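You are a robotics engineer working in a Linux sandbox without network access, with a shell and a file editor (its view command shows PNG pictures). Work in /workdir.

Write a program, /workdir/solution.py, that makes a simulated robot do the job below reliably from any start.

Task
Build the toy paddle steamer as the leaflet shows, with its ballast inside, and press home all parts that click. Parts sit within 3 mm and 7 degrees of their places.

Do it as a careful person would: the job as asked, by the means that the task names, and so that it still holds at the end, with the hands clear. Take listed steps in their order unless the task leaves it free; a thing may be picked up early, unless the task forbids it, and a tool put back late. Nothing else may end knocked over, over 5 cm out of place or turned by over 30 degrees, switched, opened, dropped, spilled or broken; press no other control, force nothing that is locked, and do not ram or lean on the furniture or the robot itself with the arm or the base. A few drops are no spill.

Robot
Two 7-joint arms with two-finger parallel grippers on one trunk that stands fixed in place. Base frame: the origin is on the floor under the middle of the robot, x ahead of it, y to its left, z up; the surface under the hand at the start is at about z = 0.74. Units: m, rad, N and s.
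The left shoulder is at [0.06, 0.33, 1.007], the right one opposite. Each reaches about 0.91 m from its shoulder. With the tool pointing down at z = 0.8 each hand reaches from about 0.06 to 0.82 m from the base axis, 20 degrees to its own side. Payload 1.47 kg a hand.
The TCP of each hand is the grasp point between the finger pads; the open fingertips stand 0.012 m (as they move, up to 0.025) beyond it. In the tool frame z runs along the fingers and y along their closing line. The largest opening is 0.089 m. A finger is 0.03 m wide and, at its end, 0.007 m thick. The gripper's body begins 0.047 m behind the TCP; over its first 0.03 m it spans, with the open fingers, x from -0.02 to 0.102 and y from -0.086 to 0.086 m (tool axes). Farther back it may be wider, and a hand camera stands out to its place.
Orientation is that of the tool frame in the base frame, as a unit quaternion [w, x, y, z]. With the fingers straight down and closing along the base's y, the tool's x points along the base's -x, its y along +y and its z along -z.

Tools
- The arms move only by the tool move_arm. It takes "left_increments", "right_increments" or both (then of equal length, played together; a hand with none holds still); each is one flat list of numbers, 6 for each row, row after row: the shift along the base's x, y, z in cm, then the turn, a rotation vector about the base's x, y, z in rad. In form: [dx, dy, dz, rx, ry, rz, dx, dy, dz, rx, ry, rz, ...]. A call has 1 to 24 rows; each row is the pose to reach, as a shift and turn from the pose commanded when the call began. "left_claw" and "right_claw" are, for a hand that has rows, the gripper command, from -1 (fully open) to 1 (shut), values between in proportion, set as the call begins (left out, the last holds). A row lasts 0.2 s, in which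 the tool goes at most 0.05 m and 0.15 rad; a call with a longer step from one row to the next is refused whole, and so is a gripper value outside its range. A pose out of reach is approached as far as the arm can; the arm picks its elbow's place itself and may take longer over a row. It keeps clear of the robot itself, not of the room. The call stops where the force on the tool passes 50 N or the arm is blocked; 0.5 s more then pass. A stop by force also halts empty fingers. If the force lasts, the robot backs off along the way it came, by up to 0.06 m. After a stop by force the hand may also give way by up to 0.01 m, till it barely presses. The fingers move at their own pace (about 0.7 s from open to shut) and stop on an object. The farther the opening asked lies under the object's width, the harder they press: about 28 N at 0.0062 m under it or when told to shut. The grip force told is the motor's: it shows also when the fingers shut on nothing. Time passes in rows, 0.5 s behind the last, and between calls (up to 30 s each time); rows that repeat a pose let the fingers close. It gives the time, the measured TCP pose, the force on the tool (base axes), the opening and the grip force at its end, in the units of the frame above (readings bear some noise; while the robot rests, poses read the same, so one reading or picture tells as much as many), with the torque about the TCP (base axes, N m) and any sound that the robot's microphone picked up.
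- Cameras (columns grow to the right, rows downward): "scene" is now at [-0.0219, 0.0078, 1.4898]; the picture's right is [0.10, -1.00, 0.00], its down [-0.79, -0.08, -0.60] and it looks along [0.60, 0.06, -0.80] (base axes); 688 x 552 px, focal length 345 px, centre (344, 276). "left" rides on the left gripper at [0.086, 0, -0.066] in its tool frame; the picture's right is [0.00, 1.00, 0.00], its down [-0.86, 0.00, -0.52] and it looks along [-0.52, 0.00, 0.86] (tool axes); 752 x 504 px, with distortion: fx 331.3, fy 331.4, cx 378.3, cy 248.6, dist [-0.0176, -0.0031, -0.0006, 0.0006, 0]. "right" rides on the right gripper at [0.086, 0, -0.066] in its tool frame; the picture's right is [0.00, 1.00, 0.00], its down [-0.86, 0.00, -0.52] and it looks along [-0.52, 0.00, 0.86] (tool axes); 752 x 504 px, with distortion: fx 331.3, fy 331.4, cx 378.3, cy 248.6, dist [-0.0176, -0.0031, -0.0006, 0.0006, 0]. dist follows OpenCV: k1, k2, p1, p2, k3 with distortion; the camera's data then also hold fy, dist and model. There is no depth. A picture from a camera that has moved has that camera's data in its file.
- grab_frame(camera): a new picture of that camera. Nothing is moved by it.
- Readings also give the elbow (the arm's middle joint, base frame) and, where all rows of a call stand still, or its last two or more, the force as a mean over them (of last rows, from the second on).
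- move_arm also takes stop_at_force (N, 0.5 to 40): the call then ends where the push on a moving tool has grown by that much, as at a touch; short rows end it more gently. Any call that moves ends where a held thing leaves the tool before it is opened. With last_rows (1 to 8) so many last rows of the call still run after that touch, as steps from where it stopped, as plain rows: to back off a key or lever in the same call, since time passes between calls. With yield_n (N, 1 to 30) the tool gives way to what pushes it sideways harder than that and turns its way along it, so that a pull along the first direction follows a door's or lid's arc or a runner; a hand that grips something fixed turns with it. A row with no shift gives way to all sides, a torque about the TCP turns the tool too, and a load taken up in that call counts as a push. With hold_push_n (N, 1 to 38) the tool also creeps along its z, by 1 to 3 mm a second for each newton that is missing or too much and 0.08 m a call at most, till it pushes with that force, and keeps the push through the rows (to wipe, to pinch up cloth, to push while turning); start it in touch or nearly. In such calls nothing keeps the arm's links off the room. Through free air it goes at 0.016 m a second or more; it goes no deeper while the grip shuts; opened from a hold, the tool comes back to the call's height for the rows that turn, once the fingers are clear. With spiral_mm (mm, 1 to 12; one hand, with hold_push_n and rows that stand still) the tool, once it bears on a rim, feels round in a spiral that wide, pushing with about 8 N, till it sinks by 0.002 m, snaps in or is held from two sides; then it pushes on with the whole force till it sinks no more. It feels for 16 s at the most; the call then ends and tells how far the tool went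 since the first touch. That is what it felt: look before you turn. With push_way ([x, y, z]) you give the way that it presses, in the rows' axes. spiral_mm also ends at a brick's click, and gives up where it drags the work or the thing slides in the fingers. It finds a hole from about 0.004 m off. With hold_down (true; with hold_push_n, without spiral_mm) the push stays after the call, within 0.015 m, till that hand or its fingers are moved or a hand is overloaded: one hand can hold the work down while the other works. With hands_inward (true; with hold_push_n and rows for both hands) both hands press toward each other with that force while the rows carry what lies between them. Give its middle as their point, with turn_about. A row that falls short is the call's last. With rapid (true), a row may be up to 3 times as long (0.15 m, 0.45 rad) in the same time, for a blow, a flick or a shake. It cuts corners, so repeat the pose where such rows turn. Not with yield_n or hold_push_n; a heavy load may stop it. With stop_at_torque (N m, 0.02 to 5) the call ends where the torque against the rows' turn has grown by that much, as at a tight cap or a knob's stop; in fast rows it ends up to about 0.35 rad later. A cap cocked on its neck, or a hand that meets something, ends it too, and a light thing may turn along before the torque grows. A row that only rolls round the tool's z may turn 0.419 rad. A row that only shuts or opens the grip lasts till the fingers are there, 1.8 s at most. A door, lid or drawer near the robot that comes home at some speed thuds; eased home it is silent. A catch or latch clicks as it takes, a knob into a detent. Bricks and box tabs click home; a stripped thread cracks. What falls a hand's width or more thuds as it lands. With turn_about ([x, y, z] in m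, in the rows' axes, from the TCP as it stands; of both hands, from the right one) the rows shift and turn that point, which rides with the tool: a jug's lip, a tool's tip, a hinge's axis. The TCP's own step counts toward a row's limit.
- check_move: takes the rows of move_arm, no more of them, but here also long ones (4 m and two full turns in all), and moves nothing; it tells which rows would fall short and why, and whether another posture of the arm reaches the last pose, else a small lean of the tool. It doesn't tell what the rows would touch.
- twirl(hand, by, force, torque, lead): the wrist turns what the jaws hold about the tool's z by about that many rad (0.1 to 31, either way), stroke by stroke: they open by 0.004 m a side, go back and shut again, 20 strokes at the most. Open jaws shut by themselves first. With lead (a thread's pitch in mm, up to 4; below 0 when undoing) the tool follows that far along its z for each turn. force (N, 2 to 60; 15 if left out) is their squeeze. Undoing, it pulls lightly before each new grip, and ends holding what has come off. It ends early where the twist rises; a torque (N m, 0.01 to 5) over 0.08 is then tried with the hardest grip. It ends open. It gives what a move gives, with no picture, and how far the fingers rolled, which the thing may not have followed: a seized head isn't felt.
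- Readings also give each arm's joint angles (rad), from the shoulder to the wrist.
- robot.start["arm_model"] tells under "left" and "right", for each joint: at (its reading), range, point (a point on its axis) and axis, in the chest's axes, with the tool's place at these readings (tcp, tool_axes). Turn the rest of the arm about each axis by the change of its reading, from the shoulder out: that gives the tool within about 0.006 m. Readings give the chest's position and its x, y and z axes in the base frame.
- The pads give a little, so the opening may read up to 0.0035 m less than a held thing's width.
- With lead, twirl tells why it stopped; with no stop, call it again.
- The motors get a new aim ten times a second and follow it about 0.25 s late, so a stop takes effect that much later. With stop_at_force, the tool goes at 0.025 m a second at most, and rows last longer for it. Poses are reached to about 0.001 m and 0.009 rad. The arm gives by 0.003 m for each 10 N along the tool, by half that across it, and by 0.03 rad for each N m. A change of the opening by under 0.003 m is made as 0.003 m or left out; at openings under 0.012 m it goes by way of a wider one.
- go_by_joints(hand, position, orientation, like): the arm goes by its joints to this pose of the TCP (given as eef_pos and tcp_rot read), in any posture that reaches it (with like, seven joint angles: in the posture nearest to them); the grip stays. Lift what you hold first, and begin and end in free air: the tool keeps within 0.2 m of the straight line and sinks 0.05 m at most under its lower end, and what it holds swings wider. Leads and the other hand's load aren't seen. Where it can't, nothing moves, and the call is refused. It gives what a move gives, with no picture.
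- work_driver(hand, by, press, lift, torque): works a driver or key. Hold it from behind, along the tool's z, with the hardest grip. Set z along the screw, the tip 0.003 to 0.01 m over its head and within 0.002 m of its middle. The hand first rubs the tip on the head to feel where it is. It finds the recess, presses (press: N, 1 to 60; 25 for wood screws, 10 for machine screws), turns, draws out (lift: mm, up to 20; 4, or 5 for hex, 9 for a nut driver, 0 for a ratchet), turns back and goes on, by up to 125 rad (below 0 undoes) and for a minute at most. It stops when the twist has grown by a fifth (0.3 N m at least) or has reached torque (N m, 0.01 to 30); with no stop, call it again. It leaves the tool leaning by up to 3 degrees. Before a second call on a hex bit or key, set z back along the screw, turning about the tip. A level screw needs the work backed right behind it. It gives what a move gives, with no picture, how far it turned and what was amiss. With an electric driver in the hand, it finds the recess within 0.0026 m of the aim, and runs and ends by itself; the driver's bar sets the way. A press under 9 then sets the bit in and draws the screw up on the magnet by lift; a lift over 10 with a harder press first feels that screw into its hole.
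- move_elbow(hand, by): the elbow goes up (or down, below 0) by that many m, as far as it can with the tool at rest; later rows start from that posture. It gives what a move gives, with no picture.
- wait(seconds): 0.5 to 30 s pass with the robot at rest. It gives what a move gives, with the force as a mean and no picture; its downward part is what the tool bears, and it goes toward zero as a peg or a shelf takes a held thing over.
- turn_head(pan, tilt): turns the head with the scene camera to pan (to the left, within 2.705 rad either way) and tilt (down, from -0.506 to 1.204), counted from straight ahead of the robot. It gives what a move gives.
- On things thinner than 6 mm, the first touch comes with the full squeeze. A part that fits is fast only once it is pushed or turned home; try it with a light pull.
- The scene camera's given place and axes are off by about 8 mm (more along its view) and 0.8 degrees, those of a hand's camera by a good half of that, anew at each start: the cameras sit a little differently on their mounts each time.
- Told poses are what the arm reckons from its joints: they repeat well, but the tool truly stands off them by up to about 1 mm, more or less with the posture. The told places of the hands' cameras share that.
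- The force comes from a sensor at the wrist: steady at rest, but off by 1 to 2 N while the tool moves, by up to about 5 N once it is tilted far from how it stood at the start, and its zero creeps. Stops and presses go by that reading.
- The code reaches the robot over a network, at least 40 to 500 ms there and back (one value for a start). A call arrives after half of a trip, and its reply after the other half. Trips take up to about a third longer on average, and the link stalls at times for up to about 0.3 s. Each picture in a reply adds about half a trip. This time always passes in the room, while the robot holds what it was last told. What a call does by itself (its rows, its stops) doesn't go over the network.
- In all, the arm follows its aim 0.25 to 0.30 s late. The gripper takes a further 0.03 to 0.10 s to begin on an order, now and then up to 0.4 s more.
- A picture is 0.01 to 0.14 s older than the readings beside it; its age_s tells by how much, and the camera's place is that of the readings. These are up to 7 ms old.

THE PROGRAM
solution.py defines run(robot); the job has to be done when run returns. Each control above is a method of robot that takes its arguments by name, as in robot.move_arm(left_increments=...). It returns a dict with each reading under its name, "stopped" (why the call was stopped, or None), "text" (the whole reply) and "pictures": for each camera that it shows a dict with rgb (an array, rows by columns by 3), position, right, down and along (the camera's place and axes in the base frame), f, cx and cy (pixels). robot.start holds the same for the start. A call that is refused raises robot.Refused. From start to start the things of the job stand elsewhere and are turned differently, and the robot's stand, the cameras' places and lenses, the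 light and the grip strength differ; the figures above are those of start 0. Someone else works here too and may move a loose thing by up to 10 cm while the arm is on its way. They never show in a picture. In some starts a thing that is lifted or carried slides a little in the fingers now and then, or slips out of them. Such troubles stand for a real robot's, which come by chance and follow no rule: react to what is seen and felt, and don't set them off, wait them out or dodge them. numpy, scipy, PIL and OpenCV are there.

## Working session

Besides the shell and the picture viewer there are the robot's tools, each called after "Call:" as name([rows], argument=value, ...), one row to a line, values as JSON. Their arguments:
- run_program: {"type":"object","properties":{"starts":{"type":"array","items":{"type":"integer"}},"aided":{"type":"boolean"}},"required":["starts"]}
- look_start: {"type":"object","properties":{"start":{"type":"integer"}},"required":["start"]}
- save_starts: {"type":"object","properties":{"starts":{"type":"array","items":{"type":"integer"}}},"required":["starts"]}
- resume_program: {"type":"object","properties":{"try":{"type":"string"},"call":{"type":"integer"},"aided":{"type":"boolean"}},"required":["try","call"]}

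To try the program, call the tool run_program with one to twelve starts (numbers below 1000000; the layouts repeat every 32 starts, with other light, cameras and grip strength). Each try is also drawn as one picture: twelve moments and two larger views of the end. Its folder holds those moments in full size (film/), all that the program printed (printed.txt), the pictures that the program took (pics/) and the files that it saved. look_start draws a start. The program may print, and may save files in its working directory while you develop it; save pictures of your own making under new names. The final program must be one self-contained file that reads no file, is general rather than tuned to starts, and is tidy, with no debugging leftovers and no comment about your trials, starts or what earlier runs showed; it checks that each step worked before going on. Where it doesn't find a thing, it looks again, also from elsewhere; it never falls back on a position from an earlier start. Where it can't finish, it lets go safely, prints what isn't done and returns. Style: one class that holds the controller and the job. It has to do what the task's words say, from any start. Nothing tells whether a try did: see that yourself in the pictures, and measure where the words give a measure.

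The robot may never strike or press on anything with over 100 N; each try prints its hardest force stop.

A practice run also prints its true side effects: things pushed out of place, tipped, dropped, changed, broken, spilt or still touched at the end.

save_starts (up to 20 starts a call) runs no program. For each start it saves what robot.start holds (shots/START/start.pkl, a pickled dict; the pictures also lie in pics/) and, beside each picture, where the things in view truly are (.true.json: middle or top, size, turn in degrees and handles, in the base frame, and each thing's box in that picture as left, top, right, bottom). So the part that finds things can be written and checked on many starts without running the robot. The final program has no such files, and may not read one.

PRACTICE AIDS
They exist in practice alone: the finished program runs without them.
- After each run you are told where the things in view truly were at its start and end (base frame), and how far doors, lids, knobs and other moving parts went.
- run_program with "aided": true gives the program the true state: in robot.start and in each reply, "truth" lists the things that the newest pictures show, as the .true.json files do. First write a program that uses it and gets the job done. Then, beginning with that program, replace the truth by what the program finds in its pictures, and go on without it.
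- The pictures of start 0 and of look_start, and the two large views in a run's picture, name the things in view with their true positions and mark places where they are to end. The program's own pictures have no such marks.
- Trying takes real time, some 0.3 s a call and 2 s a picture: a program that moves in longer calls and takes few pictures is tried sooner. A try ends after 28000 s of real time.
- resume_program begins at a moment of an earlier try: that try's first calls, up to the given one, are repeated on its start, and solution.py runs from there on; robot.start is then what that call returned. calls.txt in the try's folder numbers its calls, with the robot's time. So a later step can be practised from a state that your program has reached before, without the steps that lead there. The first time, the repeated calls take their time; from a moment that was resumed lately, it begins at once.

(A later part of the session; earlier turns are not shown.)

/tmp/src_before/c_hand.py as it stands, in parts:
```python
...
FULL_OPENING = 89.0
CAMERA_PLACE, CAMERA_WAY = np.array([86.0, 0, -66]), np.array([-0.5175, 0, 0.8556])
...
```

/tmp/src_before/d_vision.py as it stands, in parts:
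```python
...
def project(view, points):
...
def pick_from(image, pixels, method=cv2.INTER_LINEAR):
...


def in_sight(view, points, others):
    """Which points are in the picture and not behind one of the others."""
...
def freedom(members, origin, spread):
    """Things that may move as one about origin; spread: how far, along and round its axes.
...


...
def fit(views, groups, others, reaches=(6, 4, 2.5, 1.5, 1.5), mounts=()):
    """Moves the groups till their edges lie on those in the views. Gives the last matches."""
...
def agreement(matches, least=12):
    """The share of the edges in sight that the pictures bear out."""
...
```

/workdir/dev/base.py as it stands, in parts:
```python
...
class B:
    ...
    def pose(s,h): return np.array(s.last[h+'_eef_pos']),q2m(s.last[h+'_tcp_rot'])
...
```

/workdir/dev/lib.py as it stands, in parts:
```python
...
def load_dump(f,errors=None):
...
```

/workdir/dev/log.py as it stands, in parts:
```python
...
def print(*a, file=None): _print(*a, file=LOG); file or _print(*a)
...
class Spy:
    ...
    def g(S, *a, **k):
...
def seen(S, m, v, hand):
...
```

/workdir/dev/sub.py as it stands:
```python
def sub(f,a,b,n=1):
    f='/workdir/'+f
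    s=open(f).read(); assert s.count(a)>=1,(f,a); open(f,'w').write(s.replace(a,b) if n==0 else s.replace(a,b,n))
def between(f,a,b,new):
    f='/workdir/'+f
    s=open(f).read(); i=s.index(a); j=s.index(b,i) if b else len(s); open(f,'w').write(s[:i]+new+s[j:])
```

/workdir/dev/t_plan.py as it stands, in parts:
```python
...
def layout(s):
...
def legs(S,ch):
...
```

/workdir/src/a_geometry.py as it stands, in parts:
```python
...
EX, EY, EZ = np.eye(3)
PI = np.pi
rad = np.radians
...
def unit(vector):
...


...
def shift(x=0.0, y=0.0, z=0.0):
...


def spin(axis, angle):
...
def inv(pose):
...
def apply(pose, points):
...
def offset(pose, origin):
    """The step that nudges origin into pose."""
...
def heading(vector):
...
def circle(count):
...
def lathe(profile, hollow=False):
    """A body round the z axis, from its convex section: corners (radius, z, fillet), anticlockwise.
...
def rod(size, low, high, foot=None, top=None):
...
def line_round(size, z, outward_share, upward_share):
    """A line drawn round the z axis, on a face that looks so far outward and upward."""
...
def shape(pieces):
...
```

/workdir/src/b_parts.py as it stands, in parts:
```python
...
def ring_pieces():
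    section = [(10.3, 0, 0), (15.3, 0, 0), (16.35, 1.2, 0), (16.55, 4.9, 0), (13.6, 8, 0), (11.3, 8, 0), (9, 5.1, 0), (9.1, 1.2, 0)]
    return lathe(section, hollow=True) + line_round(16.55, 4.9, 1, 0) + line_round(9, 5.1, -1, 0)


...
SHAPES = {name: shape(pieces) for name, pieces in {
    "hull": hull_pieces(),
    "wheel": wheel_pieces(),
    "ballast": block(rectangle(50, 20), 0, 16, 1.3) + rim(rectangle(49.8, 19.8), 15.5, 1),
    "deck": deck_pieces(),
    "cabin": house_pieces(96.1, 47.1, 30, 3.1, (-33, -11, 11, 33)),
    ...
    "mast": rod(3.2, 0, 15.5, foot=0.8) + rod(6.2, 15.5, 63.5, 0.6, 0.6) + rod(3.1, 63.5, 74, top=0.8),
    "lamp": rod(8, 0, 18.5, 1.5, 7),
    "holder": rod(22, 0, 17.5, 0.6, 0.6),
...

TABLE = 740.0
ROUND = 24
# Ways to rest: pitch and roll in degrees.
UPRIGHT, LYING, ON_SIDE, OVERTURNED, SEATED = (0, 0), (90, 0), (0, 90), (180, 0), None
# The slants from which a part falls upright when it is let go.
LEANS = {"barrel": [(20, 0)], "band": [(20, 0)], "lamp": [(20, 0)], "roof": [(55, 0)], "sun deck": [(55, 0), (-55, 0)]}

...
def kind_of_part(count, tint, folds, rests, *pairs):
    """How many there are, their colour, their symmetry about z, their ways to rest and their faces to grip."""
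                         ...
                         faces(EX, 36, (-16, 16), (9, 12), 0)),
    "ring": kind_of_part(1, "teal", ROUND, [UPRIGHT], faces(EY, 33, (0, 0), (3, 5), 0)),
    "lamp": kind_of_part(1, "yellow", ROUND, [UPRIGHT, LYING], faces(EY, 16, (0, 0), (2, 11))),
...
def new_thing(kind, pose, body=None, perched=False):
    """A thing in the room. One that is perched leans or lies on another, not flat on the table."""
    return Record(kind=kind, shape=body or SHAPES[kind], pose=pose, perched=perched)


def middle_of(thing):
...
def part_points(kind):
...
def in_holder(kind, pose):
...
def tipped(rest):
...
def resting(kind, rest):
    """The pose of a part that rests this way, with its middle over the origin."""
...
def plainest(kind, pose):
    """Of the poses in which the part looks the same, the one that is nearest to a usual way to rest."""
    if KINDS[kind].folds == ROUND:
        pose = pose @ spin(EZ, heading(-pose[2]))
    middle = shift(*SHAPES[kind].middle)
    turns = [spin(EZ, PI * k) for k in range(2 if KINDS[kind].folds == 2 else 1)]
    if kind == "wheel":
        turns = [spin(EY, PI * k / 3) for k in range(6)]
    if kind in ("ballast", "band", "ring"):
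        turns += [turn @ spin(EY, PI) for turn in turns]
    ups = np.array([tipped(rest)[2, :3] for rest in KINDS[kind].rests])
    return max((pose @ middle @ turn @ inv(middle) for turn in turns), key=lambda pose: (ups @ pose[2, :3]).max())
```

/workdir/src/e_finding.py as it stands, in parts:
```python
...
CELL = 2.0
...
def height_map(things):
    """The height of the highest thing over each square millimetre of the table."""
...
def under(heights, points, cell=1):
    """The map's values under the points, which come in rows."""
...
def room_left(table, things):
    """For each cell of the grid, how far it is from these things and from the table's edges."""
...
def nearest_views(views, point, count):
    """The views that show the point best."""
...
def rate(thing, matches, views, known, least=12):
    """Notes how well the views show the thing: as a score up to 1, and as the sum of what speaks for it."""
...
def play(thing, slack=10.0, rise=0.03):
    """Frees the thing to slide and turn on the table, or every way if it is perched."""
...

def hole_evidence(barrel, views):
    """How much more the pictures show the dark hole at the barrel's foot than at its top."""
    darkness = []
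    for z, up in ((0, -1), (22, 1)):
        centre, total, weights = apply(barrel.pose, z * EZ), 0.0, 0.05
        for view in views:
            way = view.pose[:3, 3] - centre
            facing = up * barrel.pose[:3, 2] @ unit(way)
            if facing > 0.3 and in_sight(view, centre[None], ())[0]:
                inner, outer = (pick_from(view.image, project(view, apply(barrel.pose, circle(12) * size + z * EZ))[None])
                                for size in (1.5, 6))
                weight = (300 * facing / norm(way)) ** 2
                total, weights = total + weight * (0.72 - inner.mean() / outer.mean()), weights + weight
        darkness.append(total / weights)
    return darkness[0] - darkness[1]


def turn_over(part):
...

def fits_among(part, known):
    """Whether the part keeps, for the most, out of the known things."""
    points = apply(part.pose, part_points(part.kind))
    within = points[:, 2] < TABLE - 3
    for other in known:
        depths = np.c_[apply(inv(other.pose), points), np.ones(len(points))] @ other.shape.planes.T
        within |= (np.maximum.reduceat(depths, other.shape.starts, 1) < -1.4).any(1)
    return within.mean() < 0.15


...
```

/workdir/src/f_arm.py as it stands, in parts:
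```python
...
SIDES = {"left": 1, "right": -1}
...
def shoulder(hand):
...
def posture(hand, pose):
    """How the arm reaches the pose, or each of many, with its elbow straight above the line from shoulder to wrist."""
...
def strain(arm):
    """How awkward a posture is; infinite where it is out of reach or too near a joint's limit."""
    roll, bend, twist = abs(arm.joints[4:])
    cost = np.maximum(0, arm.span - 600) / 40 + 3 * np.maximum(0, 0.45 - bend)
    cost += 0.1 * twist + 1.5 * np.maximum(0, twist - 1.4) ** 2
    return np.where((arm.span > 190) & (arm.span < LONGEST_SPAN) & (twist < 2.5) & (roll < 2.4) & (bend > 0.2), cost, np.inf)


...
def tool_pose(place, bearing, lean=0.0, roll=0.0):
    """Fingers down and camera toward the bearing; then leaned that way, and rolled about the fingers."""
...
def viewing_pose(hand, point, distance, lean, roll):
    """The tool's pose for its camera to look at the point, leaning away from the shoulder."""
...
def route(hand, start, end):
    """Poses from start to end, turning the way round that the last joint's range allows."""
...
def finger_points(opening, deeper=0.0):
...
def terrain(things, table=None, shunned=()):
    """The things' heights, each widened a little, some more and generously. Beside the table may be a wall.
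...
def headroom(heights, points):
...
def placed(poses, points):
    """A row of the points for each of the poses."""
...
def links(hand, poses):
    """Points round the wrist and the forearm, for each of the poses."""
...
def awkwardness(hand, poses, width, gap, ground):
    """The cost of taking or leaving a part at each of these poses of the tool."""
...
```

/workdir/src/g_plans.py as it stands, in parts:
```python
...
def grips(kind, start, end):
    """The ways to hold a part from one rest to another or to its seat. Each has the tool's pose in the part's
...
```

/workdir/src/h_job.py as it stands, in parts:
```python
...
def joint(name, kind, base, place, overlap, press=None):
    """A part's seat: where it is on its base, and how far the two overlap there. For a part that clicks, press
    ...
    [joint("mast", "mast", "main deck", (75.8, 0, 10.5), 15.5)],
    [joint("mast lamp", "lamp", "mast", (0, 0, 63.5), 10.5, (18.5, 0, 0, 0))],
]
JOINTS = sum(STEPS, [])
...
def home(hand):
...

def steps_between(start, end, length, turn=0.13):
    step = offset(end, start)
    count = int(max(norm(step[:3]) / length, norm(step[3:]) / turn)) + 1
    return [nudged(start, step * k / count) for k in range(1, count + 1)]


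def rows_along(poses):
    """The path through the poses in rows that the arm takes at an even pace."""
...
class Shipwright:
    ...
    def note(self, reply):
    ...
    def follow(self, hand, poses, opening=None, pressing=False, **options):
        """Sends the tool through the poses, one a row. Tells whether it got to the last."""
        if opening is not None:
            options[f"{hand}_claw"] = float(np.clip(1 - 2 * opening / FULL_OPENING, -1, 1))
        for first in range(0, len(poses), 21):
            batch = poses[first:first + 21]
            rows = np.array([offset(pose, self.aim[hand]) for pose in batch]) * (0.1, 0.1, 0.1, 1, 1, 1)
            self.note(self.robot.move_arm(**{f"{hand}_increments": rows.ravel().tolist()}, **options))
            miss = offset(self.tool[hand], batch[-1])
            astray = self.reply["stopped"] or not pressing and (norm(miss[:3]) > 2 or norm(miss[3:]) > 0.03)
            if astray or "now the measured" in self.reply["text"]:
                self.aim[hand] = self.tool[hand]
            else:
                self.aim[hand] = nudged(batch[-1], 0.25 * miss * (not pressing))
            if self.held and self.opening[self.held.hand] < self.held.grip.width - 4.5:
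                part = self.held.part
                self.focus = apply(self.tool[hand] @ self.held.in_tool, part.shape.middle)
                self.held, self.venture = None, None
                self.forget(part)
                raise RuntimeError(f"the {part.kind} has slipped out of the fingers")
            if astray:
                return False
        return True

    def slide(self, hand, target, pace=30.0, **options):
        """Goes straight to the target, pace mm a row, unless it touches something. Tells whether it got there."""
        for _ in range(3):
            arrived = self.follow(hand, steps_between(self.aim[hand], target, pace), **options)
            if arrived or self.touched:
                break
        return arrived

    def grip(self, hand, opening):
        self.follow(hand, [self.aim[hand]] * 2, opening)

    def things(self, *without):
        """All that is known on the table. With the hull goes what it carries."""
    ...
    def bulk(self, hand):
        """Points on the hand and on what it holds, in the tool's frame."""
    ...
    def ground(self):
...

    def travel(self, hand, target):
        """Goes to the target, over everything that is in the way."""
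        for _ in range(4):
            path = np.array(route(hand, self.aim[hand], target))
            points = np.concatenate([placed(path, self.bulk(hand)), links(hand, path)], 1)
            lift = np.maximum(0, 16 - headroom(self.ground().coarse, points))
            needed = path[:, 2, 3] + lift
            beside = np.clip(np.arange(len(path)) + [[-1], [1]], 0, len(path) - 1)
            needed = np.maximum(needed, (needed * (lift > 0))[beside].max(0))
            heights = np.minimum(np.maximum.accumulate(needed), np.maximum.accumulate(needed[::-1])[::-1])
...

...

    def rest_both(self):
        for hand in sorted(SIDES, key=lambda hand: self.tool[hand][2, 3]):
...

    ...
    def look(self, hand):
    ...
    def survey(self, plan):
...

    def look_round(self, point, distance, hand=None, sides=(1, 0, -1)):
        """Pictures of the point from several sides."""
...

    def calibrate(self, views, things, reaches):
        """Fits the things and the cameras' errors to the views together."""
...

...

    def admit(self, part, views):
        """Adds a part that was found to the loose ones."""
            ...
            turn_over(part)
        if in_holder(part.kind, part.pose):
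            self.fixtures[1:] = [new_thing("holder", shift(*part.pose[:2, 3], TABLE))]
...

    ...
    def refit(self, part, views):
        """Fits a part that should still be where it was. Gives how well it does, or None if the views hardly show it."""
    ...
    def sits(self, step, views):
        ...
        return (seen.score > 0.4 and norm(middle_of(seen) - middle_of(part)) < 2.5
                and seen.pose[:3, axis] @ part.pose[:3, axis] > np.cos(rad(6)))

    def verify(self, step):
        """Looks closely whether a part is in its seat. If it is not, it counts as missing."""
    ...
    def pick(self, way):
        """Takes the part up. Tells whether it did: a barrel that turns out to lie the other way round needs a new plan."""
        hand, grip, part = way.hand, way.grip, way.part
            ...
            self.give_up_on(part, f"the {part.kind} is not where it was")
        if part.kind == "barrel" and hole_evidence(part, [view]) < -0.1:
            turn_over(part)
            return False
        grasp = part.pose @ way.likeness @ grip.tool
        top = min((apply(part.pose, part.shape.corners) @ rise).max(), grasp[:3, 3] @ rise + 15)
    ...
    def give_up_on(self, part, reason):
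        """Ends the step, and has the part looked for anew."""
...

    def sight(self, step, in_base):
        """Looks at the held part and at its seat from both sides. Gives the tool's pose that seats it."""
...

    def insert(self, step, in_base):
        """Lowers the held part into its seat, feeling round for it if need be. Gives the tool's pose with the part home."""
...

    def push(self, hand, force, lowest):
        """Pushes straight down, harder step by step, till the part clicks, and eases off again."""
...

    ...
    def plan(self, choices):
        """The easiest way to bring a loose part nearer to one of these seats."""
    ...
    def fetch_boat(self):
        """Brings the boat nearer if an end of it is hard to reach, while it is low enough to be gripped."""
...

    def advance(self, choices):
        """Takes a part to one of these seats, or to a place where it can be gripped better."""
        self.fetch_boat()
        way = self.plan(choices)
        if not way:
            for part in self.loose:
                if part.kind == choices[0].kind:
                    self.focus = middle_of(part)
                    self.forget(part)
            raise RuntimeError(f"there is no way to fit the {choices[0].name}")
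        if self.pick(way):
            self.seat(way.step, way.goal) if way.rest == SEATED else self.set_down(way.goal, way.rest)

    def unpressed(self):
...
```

View /tmp/m.png

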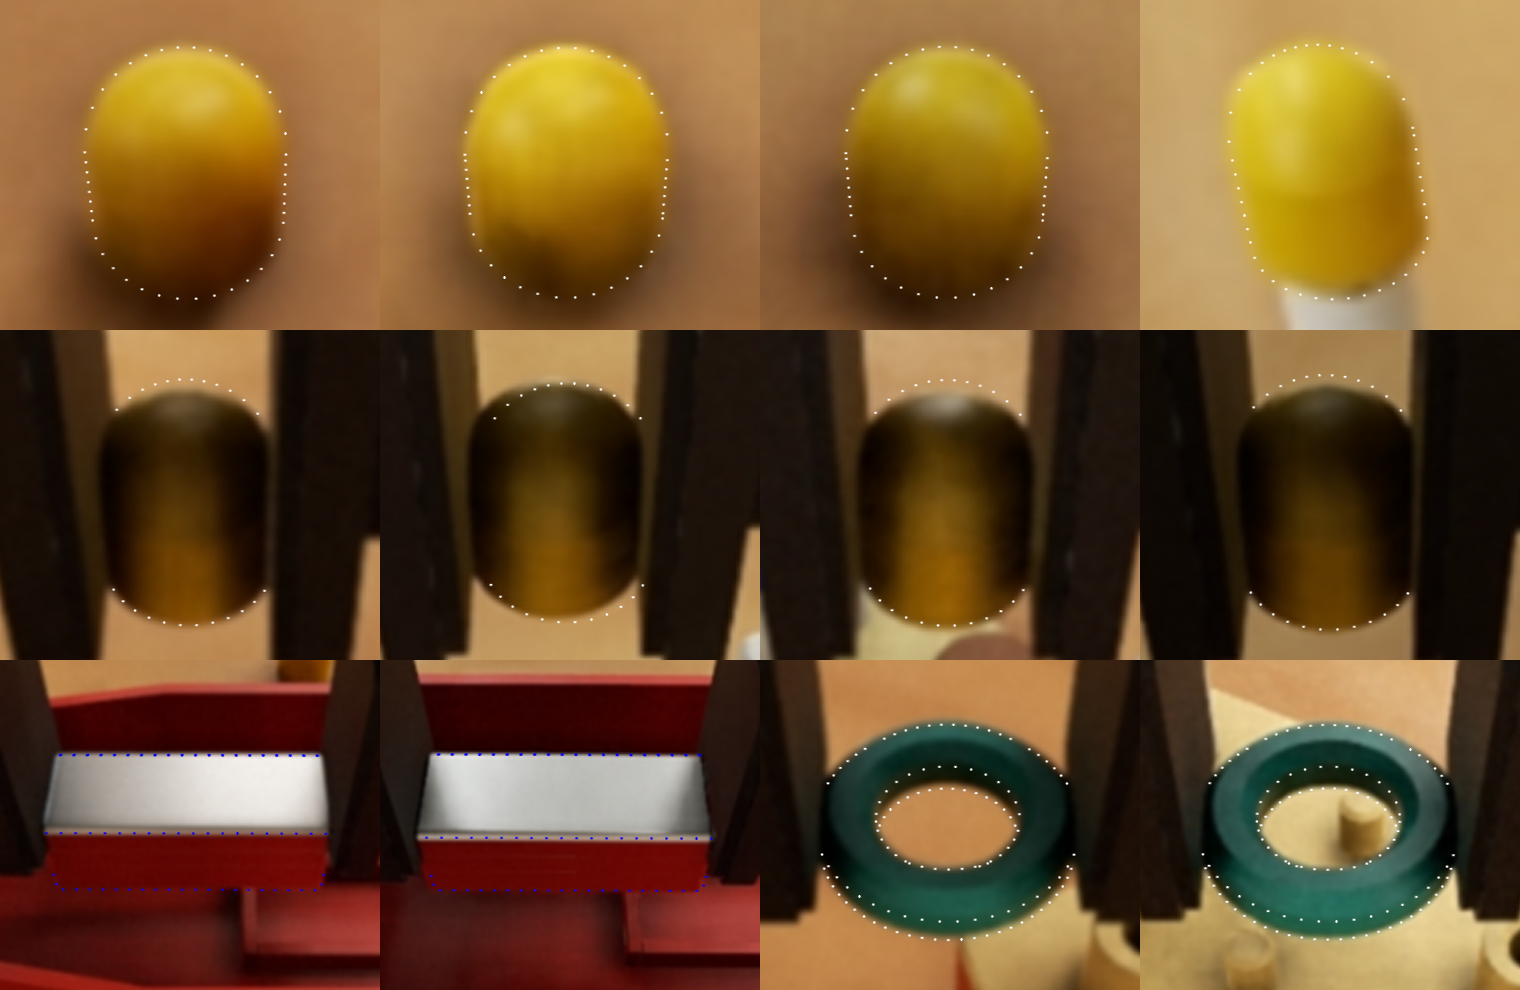

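```bash
cd /workdir/runs && cat > /tmp/t_lamp.py <<'E'
exec(open('/workdir/dev/lib.py').read())
D=[]
for d in sorted(glob.glob('01[01]_start*')):
    F=sorted(glob.glob(d+'/*sight_mast_lamp.pkl'))[:2]
    if not F: continue
    V=[load_dump(f) for f in F]; P=V[0].held[1]
    for v in V: v.pose, v.screens = inv(v.tool) @ v.pose, [Record(shape=v.screens[0].shape, pose=np.eye(4))]
    h=load_dump(sorted(glob.glob(d+'/*pick_lamp.pkl'))[-1]); t=[t for t in h.things if t.kind=='lamp'][0]
    S=[load_dump(f) for f in sorted(glob.glob(d+'/*sits_paddle_wheel.pkl'))[-3:]]
    D.append((V,P,h,t.pose,S))
def test(name,pieces):
    B=shape(pieces); out=[]; sc=[]; hs=[]; ss=[]
    for V,P,h,Q,S in D:
        t=new_thing('lamp',Q,B); hs.append(agreement(fit([h],[play(t,3,0.03)],[],(3,2,1.5,1.5))))
        P2=P@shift(*(P[:3,:3].T@(inv(h.tool)[:3,:3]@(t.pose[:3,3]-Q[:3,3]))*0))
        t=new_thing('lamp',P2,B); s=agreement(fit(V,[freedom([t],shift(z=18),(2,1,2,0.006,0.012,0.006))],[],(4,3,2,1.5,1.5,1.5)))
        out.append(offset(t.pose,P)[:3]); sc.append(s)
        L=[x for x in S[0].things if x.kind=='lamp'][0]; t=new_thing('lamp',L.pose,B)
        ss.append((agreement(fit(S,[freedom([t],L.pose,(2,2,2,.01,.01,.01))],[x for x in S[0].things if x is not L],(3,2,1.5,1.5))),t.pose[2,3]-L.pose[2,3]))
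    print(name,np.mean(out,0),np.std(out,0),'held',np.mean(sc).round(2),'hover',np.mean(hs).round(2),'seated',np.mean(ss,0),flush=True)
test('old',rod(8,0,18.5,1.5,7))
for H,top,foot in[(18,7,1.5),(18,6,1.5),(17.5,6,1.5),(18,7.5,1.5),(18,7,2.5),(18,7,0.8)]: test((H,top,foot),rod(8,0,H,foot,top))
for prof in([(8,13,3),(5,17,3),(2,18,3)],[(8,12.5,3),(6,16.2,3),(1,18,2)],[(8,14,2),(4.5,18,2)],[(8,14,3),(4,18,3)],[(8,13.5,4),(5,17.8,4)]):
    test(prof,lathe([(0,0,None),(8,0,1.5),*prof,(0,prof[-1][1],None)]))
E
python /tmp/t_lamp.py
```

```text
old [-1.    0.35  1.3 ] [0.37 0.52 0.49] held 0.84 hover 0.81 seated [0.81 0.04]
(18, 7, 1.5) [-0.33  0.35  0.43] [0.32 0.52 0.45] held 0.9 hover 0.81 seated [0.84 0.29]
(18, 6, 1.5) [-1.16  0.36  1.49] [0.36 0.55 0.52] held 0.86 hover 0.8 seated [ 0.8 -0. ]
(17.5, 6, 1.5) [-0.46  0.35  0.6 ] [0.31 0.52 0.45] held 0.91 hover 0.81 seated [0.82 0.25]
(18, 7.5, 1.5) [ 0.03  0.35 -0.07] [0.28 0.53 0.44] held 0.89 hover 0.79 seated [0.84 0.4 ]
(18, 7, 2.5) [ 0.67  0.35 -0.24] [0.31 0.55 0.48] held 0.87 hover 0.75 seated [ 0.84 -0.03]
(18, 7, 0.8) [-1.06  0.36  0.89] [0.37 0.54 0.46] held 0.85 hover 0.81 seated [0.81 0.48]
[(8, 13, 3), (5, 17, 3), (2, 18, 3)] [-0.3   0.39  0.35] [0.33 0.58 0.42] held 0.87 hover 0.78 seated [0.82 0.21]
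[(8, 12.5, 3), (6, 16.2, 3), (1, 18, 2)] [-0.35  0.36  0.44] [0.31 0.53 0.43] held 0.9 hover 0.79 seated [0.83 0.28]
[(8, 14, 2), (4.5, 18, 2)] [-1.05  0.37  1.31] [0.38 0.56 0.4 ] held 0.84 hover 0.76 seated [ 0.77 -0.12]
[(8, 14, 3), (4, 18, 3)] [-0.6   0.38  0.74] [0.32 0.56 0.51] held 0.88 hover 0.77 seated [0.79 0.03]
[(8, 13.5, 4), (5, 17.8, 4)] [-0.82  0.36  1.06] [0.39 0.53 0.39] held 0.85 hover 0.77 seated [0.81 0.04]
```

```bash
cd /workdir && cp -r src /tmp/src_011 && python - <<'E'
exec(open('dev/sub.py').read())
B,E,F,G,H=('src/'+n+'.py' for n in('b_parts','e_finding','f_arm','g_plans','h_job'))
sub(B,'"lamp": rod(8, 0, 18.5, 1.5, 7),','"lamp": rod(8, 0, 18, 1.5, 7.3),')
sub(H,'joint("mast lamp", "lamp", "mast", (0, 0, 63.5), 10.5, (18.5, 0, 0, 0))','joint("mast lamp", "lamp", "mast", (0, 0, 63.7), 10.3, (18, 0, 0, 0))')
sub(B,'''    section = [(10.3, 0, 0), (15.3, 0, 0), (16.35, 1.2, 0), (16.55, 4.9, 0), (13.6, 8, 0), (11.3, 8, 0), (9, 5.1, 0), (9.1, 1.2, 0)]
    return lathe(section, hollow=True) + line_round(16.55, 4.9, 1, 0) + line_round(9, 5.1, -1, 0)
''','''    section = [(10.3, 0), (15.3, 0), (16.35, 1.2), (16.55, 4.9), (13.6, 8), (11.3, 8), (9, 5.1), (9.1, 1.2)]
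    creases = line_round(16.55, 4.9, 1, 0) + line_round(9, 5.1, -1, 0)
    return lathe([(*corner, 0) for corner in section], hollow=True) + creases
''')
sub(B,'''TABLE = 740.0
''','''
def portholes(places, width, height):
    return [(shift(x, side * width / 2, 0.6 * height + 1.8) @ spin(EX, -side * PI / 2), 9 * np.array([EX, -EX]))
            for x in places for side in (1, -1)]


# Dark marks that tell which end of a part is its foot: a pose that faces outward, and plain points beside it.
MARKS = {"barrel": [(spin(EX, PI), 6 * circle(12))], "wheelhouse": portholes([0], 36, 26),
         "cabin": portholes([-33, -11, 11, 33], 47.1, 30)}

TABLE = 740.0
''')
between(E,'def hole_evidence(','def fits_among','''def turned_over(part):
    return part.pose @ shift(z=2 * part.shape.middle[2]) @ spin(EX, PI)


def mark_evidence(part, views, others):
    """How much more the views show the part's marks where they should be than where they would be were it turned over."""
    darkness = []
    for pose in (part.pose, turned_over(part)):
        total, weights = 0.0, 0.05
        for (place, beside), view in product(MARKS.get(part.kind, []), views):
            mark = pose @ place
            way = view.pose[:3, 3] - mark[:3, 3]
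            facing = mark[:3, 2] @ unit(way)
            if facing > 0.3 and in_sight(view, mark[None, :3, 3], others)[0]:
                inner, outer = (pick_from(view.image, project(view, apply(mark, points))[None])[0].mean(0)
                                for points in (1.4 * circle(12), beside))
                weight = (300 * facing / norm(way)) ** 2
                total, weights = total + weight * (0.72 - inner @ outer / (outer @ outer + 1)), weights + weight
        darkness.append(total / weights)
    return darkness[0] - darkness[1]


''')
E
cat > /tmp/t_mark.py <<'E'
exec(open('/workdir/dev/lib.py').read())
os.chdir('/workdir/runs')
def ringfit(V,t,oth):
    out=[]
    for P in(t.pose,turned_over(t)):
        x=new_thing('ring',P); m=fit(V,[play(x,3,0.5)],oth,(4,3,2,1.5,1.5)); rate(x,m,V,oth); out+=[x.score,x.evidence]
    return np.array(out)
for d in sorted(glob.glob('01[01]_start*')):
    V=[load_dump(f) for f in sorted(glob.glob(d+'/*survey.pkl'))]; T=V[0].things; s=d[4:]+' '
    for t in T:
        if t.kind in MARKS: s+=f"{t.kind[:5]} {mark_evidence(t,V,[o for o in T if o is not t]):.2f} "
        if t.kind=='ring': s+=f"ring {ringfit(nearest_views(V,middle_of(t),3),t,[o for o in T if o is not t])} "
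    for f in sorted(glob.glob(d+'/*pick_ring.pkl'))[:1]:
        v=load_dump(f); t=[t for t in v.things if t.kind=='ring'][0]; s+=f"hover {ringfit([v],t,[o for o in v.things if o is not t])}"
    for k in('wheelhouse','cabin'):
      for f in sorted(glob.glob(d+f'/*pick_{k}.pkl')+glob.glob(d+f'/*examine_{k}.pkl')+glob.glob(d+f'/*sits_*{k}.pkl')[:1]):
        v=load_dump(f); t=[t for t in v.things if t.kind==k][0]; s+=f" {v.name[6:8]}{k[0]} {mark_evidence(t,[v],[o for o in v.things if o is not t]):.2f}"
    print(s,flush=True)
E
python /tmp/t_mark.py
```

```text
start6 cabin 0.23 wheel 0.52 ring [  0.81 193.92   0.5   62.25] barre 0.64 barre 0.59 hover [ 0.87 73.36  0.69 48.3 ] piw 0.00 siw 0.00 pic 0.00
start7 cabin 0.46 wheel 0.30 ring [  0.78 179.95   0.63 118.35] barre 0.38 barre 0.53 hover [ 1.   86.45  1.   86.45] piw 0.00 siw 0.00 pic 0.00
start0 cabin 0.60 wheel 0.37 ring [  0.78 182.55   0.67 136.6 ] barre 0.33 barre 0.03 hover [ 0.84 68.65  0.67 44.35] piw 0.00 siw 0.00 pic 0.00 sic 0.00
start1 cabin 0.79 wheel 0.15 ring [  0.81 190.1    0.71 146.42] barre 0.67 barre 0.68 hover [ 0.84 68.24  0.61 37.  ] piw 0.00 pic 0.00
start10 cabin 0.84 wheel 0.39 ring [  0.78 184.85   0.61 110.25] barre 0.16 barre 0.64  pic 0.00
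start11 cabin 0.76 wheel 0.15 ring [  0.83 189.05   0.7  137.8 ] barre 0.57 barre 0.74 hover [ 0.83 69.01  0.63 39.96] piw 0.00 pic 0.00
start2 cabin 0.43 wheel 0.39 ring [  0.81 193.     0.65 124.1 ] barre 0.44 barre 0.50  pic 0.00
start3 cabin 0.53 wheel 0.18 ring [  0.82 194.94   0.65 122.66] barre 0.05 barre 0.71 hover [ 0.84 69.48  0.7  48.84] piw 0.00 siw 0.00 pic 0.00
start4 cabin 0.19 wheel 0.47 ring [  0.8  185.77   0.65 122.85] barre 0.64 barre -0.03 hover [ 0.81 64.84  0.69 47.65] piw 0.00 pic 0.00 sic 0.00
start5 cabin 0.73 wheel 0.38 ring [  0.86 206.58   0.8  181.02] barre 0.45 barre 0.50 hover [ 0.87 72.65  0.82 66.  ] piw 0.00 siw 0.00 pic 0.00 sic 0.00
start8 cabin 0.35 wheel 0.44 ring [  0.89 207.21   0.73 144.21] barre 0.31 barre 0.60 hover [ 0.85 69.32  0.69 48.  ] piw 0.00 pic 0.00 sic 0.00
start9 cabin 0.46 wheel 0.49 ring [  0.78 177.2    0.72 151.8 ] barre 0.32 barre 0.24 hover [ 0.85 70.99  0.71 49.35] piw 0.00 exw 0.00 exw -0.40 exw 0.00 piw 0.00 siw 0.00 pic 0.00 sic 0.00
```

```bash
cd /workdir && python - <<'E'
exec(open('dev/sub.py').read())
B,E,F,G,H=('src/'+n+'.py' for n in('b_parts','e_finding','f_arm','g_plans','h_job'))
sub(B,'''LEANS = {"barrel": [(20, 0)], "band": [(20, 0)], "lamp": [(20, 0)], "roof": [(55, 0)], "sun deck": [(55, 0), (-55, 0)]}''',
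'''LEANS = {"barrel": [(20, 0)], "band": [(20, 0)], "lamp": [(20, 0)], "ring": [(60, 0)], "roof": [(55, 0)],
         "sun deck": [(55, 0), (-55, 0)]}''')
sub(B,'''kind_of_part(1, "teal", ROUND, [UPRIGHT], ''','''kind_of_part(1, "teal", ROUND, [UPRIGHT, OVERTURNED], ''')
sub(B,'''if kind in ("ballast", "band", "ring"):''','''if kind in ("ballast", "band"):''')
sub(B,'''shape=body or SHAPES[kind], pose=pose, perched=perched)''','''shape=body or SHAPES[kind], pose=pose, perched=perched, doubtful=False)''')
sub(F,'''    cost += 0.1 * twist + 1.5 * np.maximum(0, twist - 1.4) ** 2
''','''    cost += 0.1 * twist + 1.5 * np.maximum(0, twist - 1.4) ** 2 + 2 * np.maximum(0, roll - 1.6) ** 2
''')
between(H,'    def travel(self, hand, target):','    def rest_both','''    def pass_over(self, hand, target):
        """Goes toward the target, over everything that is in the way; a load is kept low. Tells whether it got there."""
        path = np.array(route(hand, self.aim[hand], target))
        points = np.concatenate([placed(path, self.bulk(hand)), links(hand, path)], 1)
        least = path[:, 2, 3].copy()
        if self.held:
            least[1:-1] = 0
        room = headroom(np.maximum(self.ground().coarse, TABLE + 16), points)
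        needed = np.maximum(least, maximum_filter(path[:, 2, 3] + 16 - room, 3))
        heights = np.minimum(np.maximum.accumulate(needed), np.maximum.accumulate(needed[::-1])[::-1])
        high = [shift(z=height - pose[2, 3]) @ pose for height, pose in zip(heights, path)]
        return self.follow(hand, rows_along([path[0], high[0]]) + rows_along(high) + rows_along([high[-1], target]))

    def travel(self, hand, target):
        """Goes to the target; if the arm gets into a posture that does not reach it, by way of its rest."""
        for attempt in range(4):
            if self.pass_over(hand, target):
                return
            if self.touched:
                break
            if attempt == 1:
                self.rest(hand)
        raise RuntimeError(f"the {hand} arm did not get where it was sent")

    def rest(self, hand):
        """Takes the hand out of the way and sets its elbow upright."""
        target = home(hand)
        for _ in range(3):
            if norm(offset(self.tool[hand], target)) > 30:
                self.pass_over(hand, target)
        if norm(offset(self.tool[hand], target)) > 150:
            raise RuntimeError(f"the {hand} arm does not come back")
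        joints = posture(hand, target).joints
        if abs(self.reply[f"{hand}_joint angles"] - joints).max() > 0.25:
            turn = np.roll(Rotation.from_matrix(target[:3, :3]).as_quat(), 1)
            self.note(self.robot.go_by_joints(hand=hand, position=(target[:3, 3] / 1000).tolist(),
                                              orientation=turn.tolist(), like=joints.tolist()))
            self.aim[hand] = self.tool[hand]
            self.check_hold()

''')
between(H,'            if self.held and self.opening[self.held.hand]','            if astray:\n                return False','''            self.check_hold()
''')
sub(H,'''    def slide(self, hand''','''    def check_hold(self):
        held = self.held
        if held and self.opening[held.hand] < held.grip.width - 4.5:
            self.focus = apply(self.tool[held.hand] @ held.in_tool, held.part.shape.middle)
            self.held, self.venture = None, None
            self.give_up_on(held.part, f"the {held.part.kind} has slipped out of the fingers")

    def slide(self, hand''')
between(H,'    def look_round(','    def calibrate','''    def viewpoints(self, hand, point, distance, rolls):
        """Poses from which the hand's camera looks at the point, and what each costs; the first rolls are the best."""
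        choices = list(product((0, 30, 60, 100), np.arange(0, 0.9, 0.1), rolls))
        poses = np.array([viewing_pose(hand, point, distance + more, lean, roll) for more, lean, roll in choices])
        cost = awkwardness(hand, shift(z=-15) @ poses, FULL_OPENING, 0, terrain(self.things(), self.table))
        return poses, cost + [0.03 * more + 0.3 * lean + abs(roll - rolls[0]) for more, lean, roll in choices]

    def look_from(self, hand, poses, costs):
        """A picture from the best of the poses, if any is within reach."""
        if costs.min() == np.inf:
            return []
        self.grip(hand, FULL_OPENING)
        self.travel(hand, poses[costs.argmin()])
        return [self.look(hand)]

    def look_round(self, point, distance, hand=None, sides=(1, 0, -1)):
        """Pictures of the point from several sides."""
        hand = hand or nearer_hand(point)
        self.rest_both()
        return sum((self.look_from(hand, *self.viewpoints(hand, point, distance, (1.3 * side, 0.7 * side)))
                    for side in sides), [])

''')
sub(H,'''    def grip(self, hand, opening):
        self.follow(hand, [self.aim[hand]] * 2, opening)
''','''    def grip(self, hand, opening):
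        if self.held or abs(self.opening[hand] - opening) > 1:
            self.follow(hand, [self.aim[hand]] * 2, opening)
''')
sub(H,'''def steps_between(''','''def nearer_hand(point):
    return min(SIDES, key=lambda hand: norm(point - shoulder(hand)))


def steps_between(''')
between(H,'    def admit(','        if in_holder(part.kind, part.pose):','''    def tell_ends(self, part, views):
        """Settles which end of the part is its foot, by its marks. Tells whether it was the one supposed."""
        evidence = mark_evidence(part, views, self.things(part))
        part.doubtful = abs(evidence) < 0.15
        if evidence < -0.05 * part.pose[2, 2]:
            part.pose = plainest(part.kind, turned_over(part))

    def look_at_marks(self, part):
        hand, facing = nearer_hand(middle_of(part)), (part.pose @ MARKS[part.kind][0][0])[:3, 2]
        self.rest_both()
        poses, costs = self.viewpoints(hand, middle_of(part), 170, (0, 0.5, -0.5, 1, -1, 1.5, -1.5))
        views = self.look_from(hand, poses, costs - 10 * abs(poses[:, :3, :3] @ CAMERA_WAY @ facing))
        if (self.refit(part, views) or 0) > 0.45:
            self.tell_ends(part, views)
        part.doubtful = False

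    def admit(self, part, views):
        """Adds a part that was found to the loose ones."""
        if part.kind in MARKS:
            self.tell_ends(part, views)
''')
sub(H,'''by its marks. Tells whether it was the one supposed."""''','''by its marks."""''')
sub(H,'''        if part.kind == "barrel" and hole_evidence(part, [view]) < -0.1:
            turn_over(part)
            return False
''','''        if mark_evidence(part, [view], self.things(part)) < -0.15:
            self.tell_ends(part, [view])
            return False
''')
sub(H,'''a barrel that turns out to lie the other way round needs a new plan''','''one that turns out to lie the other way round needs a new plan''')
sub(H,'''                and seen.pose[:3, axis] @ part.pose[:3, axis] > np.cos(rad(6)))
''','''                and seen.pose[:3, axis] @ part.pose[:3, axis] > np.cos(rad(6))
                and mark_evidence(seen, views, self.things(part)) > -0.2)
''')
between(H,'    def insert(self','    def push(self','''    def probe(self, mouth):
        """Tries light touches round the pose at which the held part meets its seat, till the part enters.
        Gives the shift at which it did, or none."""
        for aside in np.r_[[np.zeros(3)], 0.8 * circle(6), 1.5 * circle(8)]:
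            self.slide(self.held.hand, shift(*aside) @ shift(z=1) @ mouth)
            if self.slide(self.held.hand, shift(*aside) @ shift(z=-5) @ mouth, 0.5, stop_at_force=2.5):
                return shift(*aside)
        return np.eye(4)

    def insert(self, step, in_base):
        """Lowers the held part into its seat, feeling round for it if need be. Gives the tool's pose with the part home."""
        hand, free = self.held.hand, step.kind == "wheel"
        for attempt in range(3):
            target = self.sight(step, in_base)
            self.travel(hand, shift(z=step.overlap + 4) @ target)
            self.aim[hand] = self.tool[hand]
            self.slide(hand, shift(z=step.overlap + 3) @ target)
            # The ring is so low that a firm push on its rim would swing it in the fingers.
            gentle = step.kind == "ring" and attempt < 2
            if gentle:
                target = self.probe(shift(z=step.overlap) @ target) @ target
            if not gentle or not self.touched:
                self.slide(hand, shift(z=0.5 if free else -2.5) @ target, 1.2, stop_at_force=4)
            if self.tool[hand][2, 3] - target[2, 3] > 2.4 and not free and not gentle:
                self.follow(hand, [self.aim[hand]] * 2, hold_push_n=10, spiral_mm=3, push_way=[0, 0, -1])
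                self.aim[hand] = self.tool[hand]
                self.slide(hand, shift(z=-4) @ self.tool[hand], 1, stop_at_force=2)
            if self.clicked or self.tool[hand][2, 3] - target[2, 3] < 3.5:
                return target
            self.slide(hand, shift(z=step.overlap + 4) @ self.aim[hand], 4)
        raise RuntimeError(f"the {step.name} does not go into its seat")

''')
sub(H,'''    def sight(self, step''','''    def drag(self, part):
        """Draws a part that cannot be gripped into the open, with the shut fingertips on top of it."""
        others = self.things(part)
        way = plan_drag(part, terrain(others, self.table, self.shunned), room_left(self.table, others))
        self.focus = middle_of(part)
        if way:
            hand, self.venture = way.hand, way.pose
            self.rest_both()
            self.grip(hand, 0)
            self.travel(hand, shift(z=20) @ way.pose)
            self.slide(hand, shift(z=4) @ way.pose)
            self.slide(hand, shift(z=-4) @ way.pose, 0.8, stop_at_force=2)
            self.slide(hand, shift(*way.move - EZ) @ self.tool[hand], 3, stop_at_force=12)
            self.slide(hand, shift(z=40) @ self.aim[hand], 4)
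        self.give_up_on(part, f"the {part.kind} cannot be gripped where it lies")

    def sight(self, step''')
between(H,'    def advance(','        if self.pick(way):\n            self.seat','''    def advance(self, choices):
        """Takes a part to one of these seats, or to a place where it can be gripped better."""
        self.fetch_boat()
        parts = [part for part in self.loose if part.kind == choices[0].kind]
        if not parts:
            raise RuntimeError(f"the {choices[0].name} is not to be seen")
        for part in parts:
            if part.doubtful:
                self.look_at_marks(part)
        way = self.plan(choices)
        if not way:
            self.drag(parts[0])
''')
open('/workdir/'+G,'a').write('''

def plan_drag(part, ground, room):
    """Where shut fingertips can bear on a part, and the move that brings it farthest from other things and into reach."""
    moves = 28 * circle(16)
    clearance = np.minimum(under(room, placed([shift(*move) @ part.pose for move in moves], part_points(part.kind)), CELL), 20)
    move = moves[np.argmax(clearance.mean(1) + clearance.min(1) - 0.1 * norm(middle_of(part) + moves - (520, 0, TABLE), axis=1))]
    heights, ways = height_map([part]), []
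    for hand in SIDES:
        poses = []
        for lead, lean, roll in product((0, 0.15, 0.3), (0, 0.3, 0.6), np.arange(-6, 7) * PI / 12):
            pose = tool_pose((0, 0, 0), heading(middle_of(part) - shoulder(hand)), lean, roll)
            tips = apply(pose, finger_points(0))
            pose = shift(*(middle_of(part) + lead * move - tips[tips[:, 2] < tips[:, 2].min() + 1].mean(0))) @ pose
            poses.append(shift(z=-headroom(heights, placed(pose, finger_points(0)))[0]) @ pose)
        costs = sum(awkwardness(hand, shift(*share * move) @ np.array(poses), 0, 0, ground) for share in (0, 0.5, 1))
        costs += norm(np.array(poses)[:, :2, 3] - middle_of(part)[:2], axis=1) / 4
        ways.append(Record(hand=hand, pose=poses[costs.argmin()], move=move, cost=costs.min()))
    return min((way for way in ways if way.cost < np.inf), key=lambda way: way.cost, default=None)
''')
sub(E,'if facing > 0.3 and in_sight(view, mark','if facing > 0.25 and in_sight(view, mark')
E
cat > dev/t_odd.py <<'E'
N0=__name__;__name__='x'; exec(open('/workdir/dev/t_plan.py').read())
for s in map(int,sys.argv[1].split(',')):
  for kind,rest in [('deck',OVERTURNED),('ballast',ON_SIDE),('cabin',OVERTURNED),('cabin',ON_SIDE),('cabin',LYING),('sun deck',OVERTURNED),('funnel',OVERTURNED),('funnel',UPRIGHT),('band',LYING),('wheelhouse',OVERTURNED),('wheelhouse',ON_SIDE),('wheelhouse',LYING),('roof',OVERTURNED),('ring',OVERTURNED),('barrel',OVERTURNED),('mast',LYING),('lamp',LYING)]:
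    if kind=='deck' or len(sys.argv)>2 and kind not in sys.argv[2:]: continue
    S=layout(s); rng=np.random.default_rng(s)
    if not any(t.kind=='lamp' for t in S.loose): S.loose.append(new_thing('lamp',shift(400,-480,TABLE)))
    hull=S.boat['hull']
    for st in JOINTS:
        if st.kind==kind: break
        S.loose.remove([t for t in S.loose if t.kind==st.kind][0]) if False else None
        p=[t for t in S.loose if t.kind==st.kind][0]; S.loose=[t for t in S.loose if t is not p]
        S.boat[st.name]=new_thing(st.kind,S.boat[st.base].pose@st.seat)
    P=[t for t in S.loose if t.kind==kind]; p=P[0]; S.loose=[t for t in S.loose if t is p or t.kind!=kind]
    p.pose=shift(*middle_of(p)[:2])@spin(EZ,rng.uniform(0,7))@resting(kind,rest)
    t0=time.time(); print(s,kind,rest,legs(S,[st])[0],round(time.time()-t0),'s',flush=True)
E
(python dev/t_odd.py 1 > /tmp/p1.txt 2>&1 &) ; python dev/t_odd.py 4 > /tmp/p2.txt 2>&1; sleep 30; cat /tmp/p1.txt /tmp/p2.txt
```

```text
1 ballast (0, 90)  l9.8 t30/60>(0, 0) r2.2 t0/0>None 3 s
1 cabin (180, 0)  r8.3 t40/50>(90, 0) r2.3 t50/40>None 6 s
1 cabin (0, 90)  NONE 7 s
1 cabin (90, 0)  r2.4 t50/40>None 0 s
1 sun deck (180, 0)  NONE 5 s
1 funnel (180, 0)  l8.2 t40/50>(90, 0) r3.0 t10/80>None 10 s
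1 funnel (0, 0)  r0.5 t0/0>None 0 s
1 band (90, 0)  r3.0 t0/0>(90, 0) l1.4 t10/80>None 2 s
1 wheelhouse (180, 0)  l10.2 t30/60>(90, 0) r3.0 t40/50>None 14 s
1 wheelhouse (0, 90)  l5.5 t40/50>(0, 0) r1.0 t10/10>None 2 s
1 wheelhouse (90, 0)  r4.0 t30/60>None 0 s
1 roof (180, 0)  NONE 7 s
1 ring (180, 0)  NONE 6 s
1 barrel (180, 0)  l13.1 t30/60>(90, 0) r4.6 t10/80>None 13 s
1 mast (90, 0)  NONE 3 s
1 lamp (90, 0)  r4.2 t10/80>None 0 s
4 ballast (0, 90)  l10.9 t30/60>(0, 0) r2.4 t0/0>None 5 s
4 cabin (180, 0)  l8.6 t30/60>(90, 0) r2.5 t50/40>None 6 s
4 cabin (0, 90)  NONE 7 s
4 cabin (90, 0)  l3.6 t40/50>None 0 s
4 sun deck (180, 0)  NONE 5 s
4 funnel (180, 0)  r8.4 t40/50>(90, 0) l3.2 t10/80>None 9 s
4 funnel (0, 0)  r0.6 t0/0>None 0 s
4 band (90, 0)  l2.1 t10/80>None 0 s
4 wheelhouse (180, 0)  l9.9 t30/60>(90, 0) r2.9 t40/50>None 12 s
4 wheelhouse (0, 90)  r5.6 t40/50>(0, 0) l1.1 t10/10>None 2 s
4 wheelhouse (90, 0)  r4.1 t20/70>None 0 s
4 roof (180, 0)  NONE 7 s
4 ring (180, 0)  NONE 4 s
4 barrel (180, 0)  r15.2 t30/60>(90, 0) l6.6 t10/60>(20, 0) r1.5 t30/30>None 21 s
4 mast (90, 0)  NONE 5 s
4 lamp (90, 0)  r5.4 t10/80>None 0 s
```

```bash
cd /workdir && python - <<'E'
exec(open('/workdir/dev/lib.py').read())
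def t(kind,a,b):
    G=grips(kind,a,b); ua,ub=(tipped(r or UPRIGHT)[2,:3] for r in(a,b))
    print(kind,a,b,len(G),[(round(np.degrees(np.arccos(-g.tool[:3,2]@ua))),round(np.degrees(np.arccos(-g.tool[:3,2]@ub))),round(float(g.cost),1)) for g in G][:8])
t('cabin',ON_SIDE,UPRIGHT);t('cabin',ON_SIDE,LYING);t('cabin',ON_SIDE,SEATED)
for k,L in(('sun deck',(55,0)),('sun deck',(-55,0)),('roof',(55,0)),('ring',(60,0))): t(k,OVERTURNED,L); t(k,OVERTURNED,(90,0));t(k,OVERTURNED,(120,0))
t('mast',LYING,SEATED);t('mast',LYING,LYING)
E
```

```text
cabin (0, 90) (0, 0) 0 []
cabin (0, 90) (90, 0) 0 []
cabin (0, 90) None 0 []
sun deck (180, 0) (55, 0) 0 []
sun deck (180, 0) (90, 0) 8 [(10, 80, 1.3), (20, 70, 1.3), (30, 60, 2.0), (30, 60, 2.0), (40, 50, 2.4), (40, 50, 2.4), (50, 40, 2.4), (60, 30, 2.0)]
sun deck (180, 0) (120, 0) 11 [(0, 60, 1.4), (10, 50, 1.3), (20, 40, 1.3), (20, 40, 1.3), (30, 30, 2.0), (30, 30, 2.0), (40, 20, 2.4), (40, 20, 2.4)]
sun deck (180, 0) (-55, 0) 0 []
sun deck (180, 0) (90, 0) 8 [(10, 80, 1.3), (20, 70, 1.3), (30, 60, 2.0), (30, 60, 2.0), (40, 50, 2.4), (40, 50, 2.4), (50, 40, 2.4), (60, 30, 2.0)]
sun deck (180, 0) (120, 0) 11 [(0, 60, 1.4), (10, 50, 1.3), (20, 40, 1.3), (20, 40, 1.3), (30, 30, 2.0), (30, 30, 2.0), (40, 20, 2.4), (40, 20, 2.4)]
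roof (180, 0) (55, 0) 0 []
roof (180, 0) (90, 0) 0 []
roof (180, 0) (120, 0) 2 [(0, 60, 2.6), (10, 50, 6.6)]
ring (180, 0) (60, 0) 0 []
ring (180, 0) (90, 0) 0 []
ring (180, 0) (120, 0) 6 [(0, 60, 2.5), (40, 20, 5.5), (40, 20, 5.5), (50, 10, 5.6), (60, 0, 5.4), (10, 70, 3.3)]
mast (90, 0) None 4 [(10, 80, 2.9), (10, 80, 2.9), (20, 70, 5.4), (20, 70, 5.4)]
mast (90, 0) (90, 0) 14 [(20, 20, 5.4), (20, 20, 5.4), (10, 10, 2.9), (10, 10, 2.9), (0, 0, 0.3), (0, 0, 0.3), (10, 10, 2.9), (10, 10, 2.9)]
```

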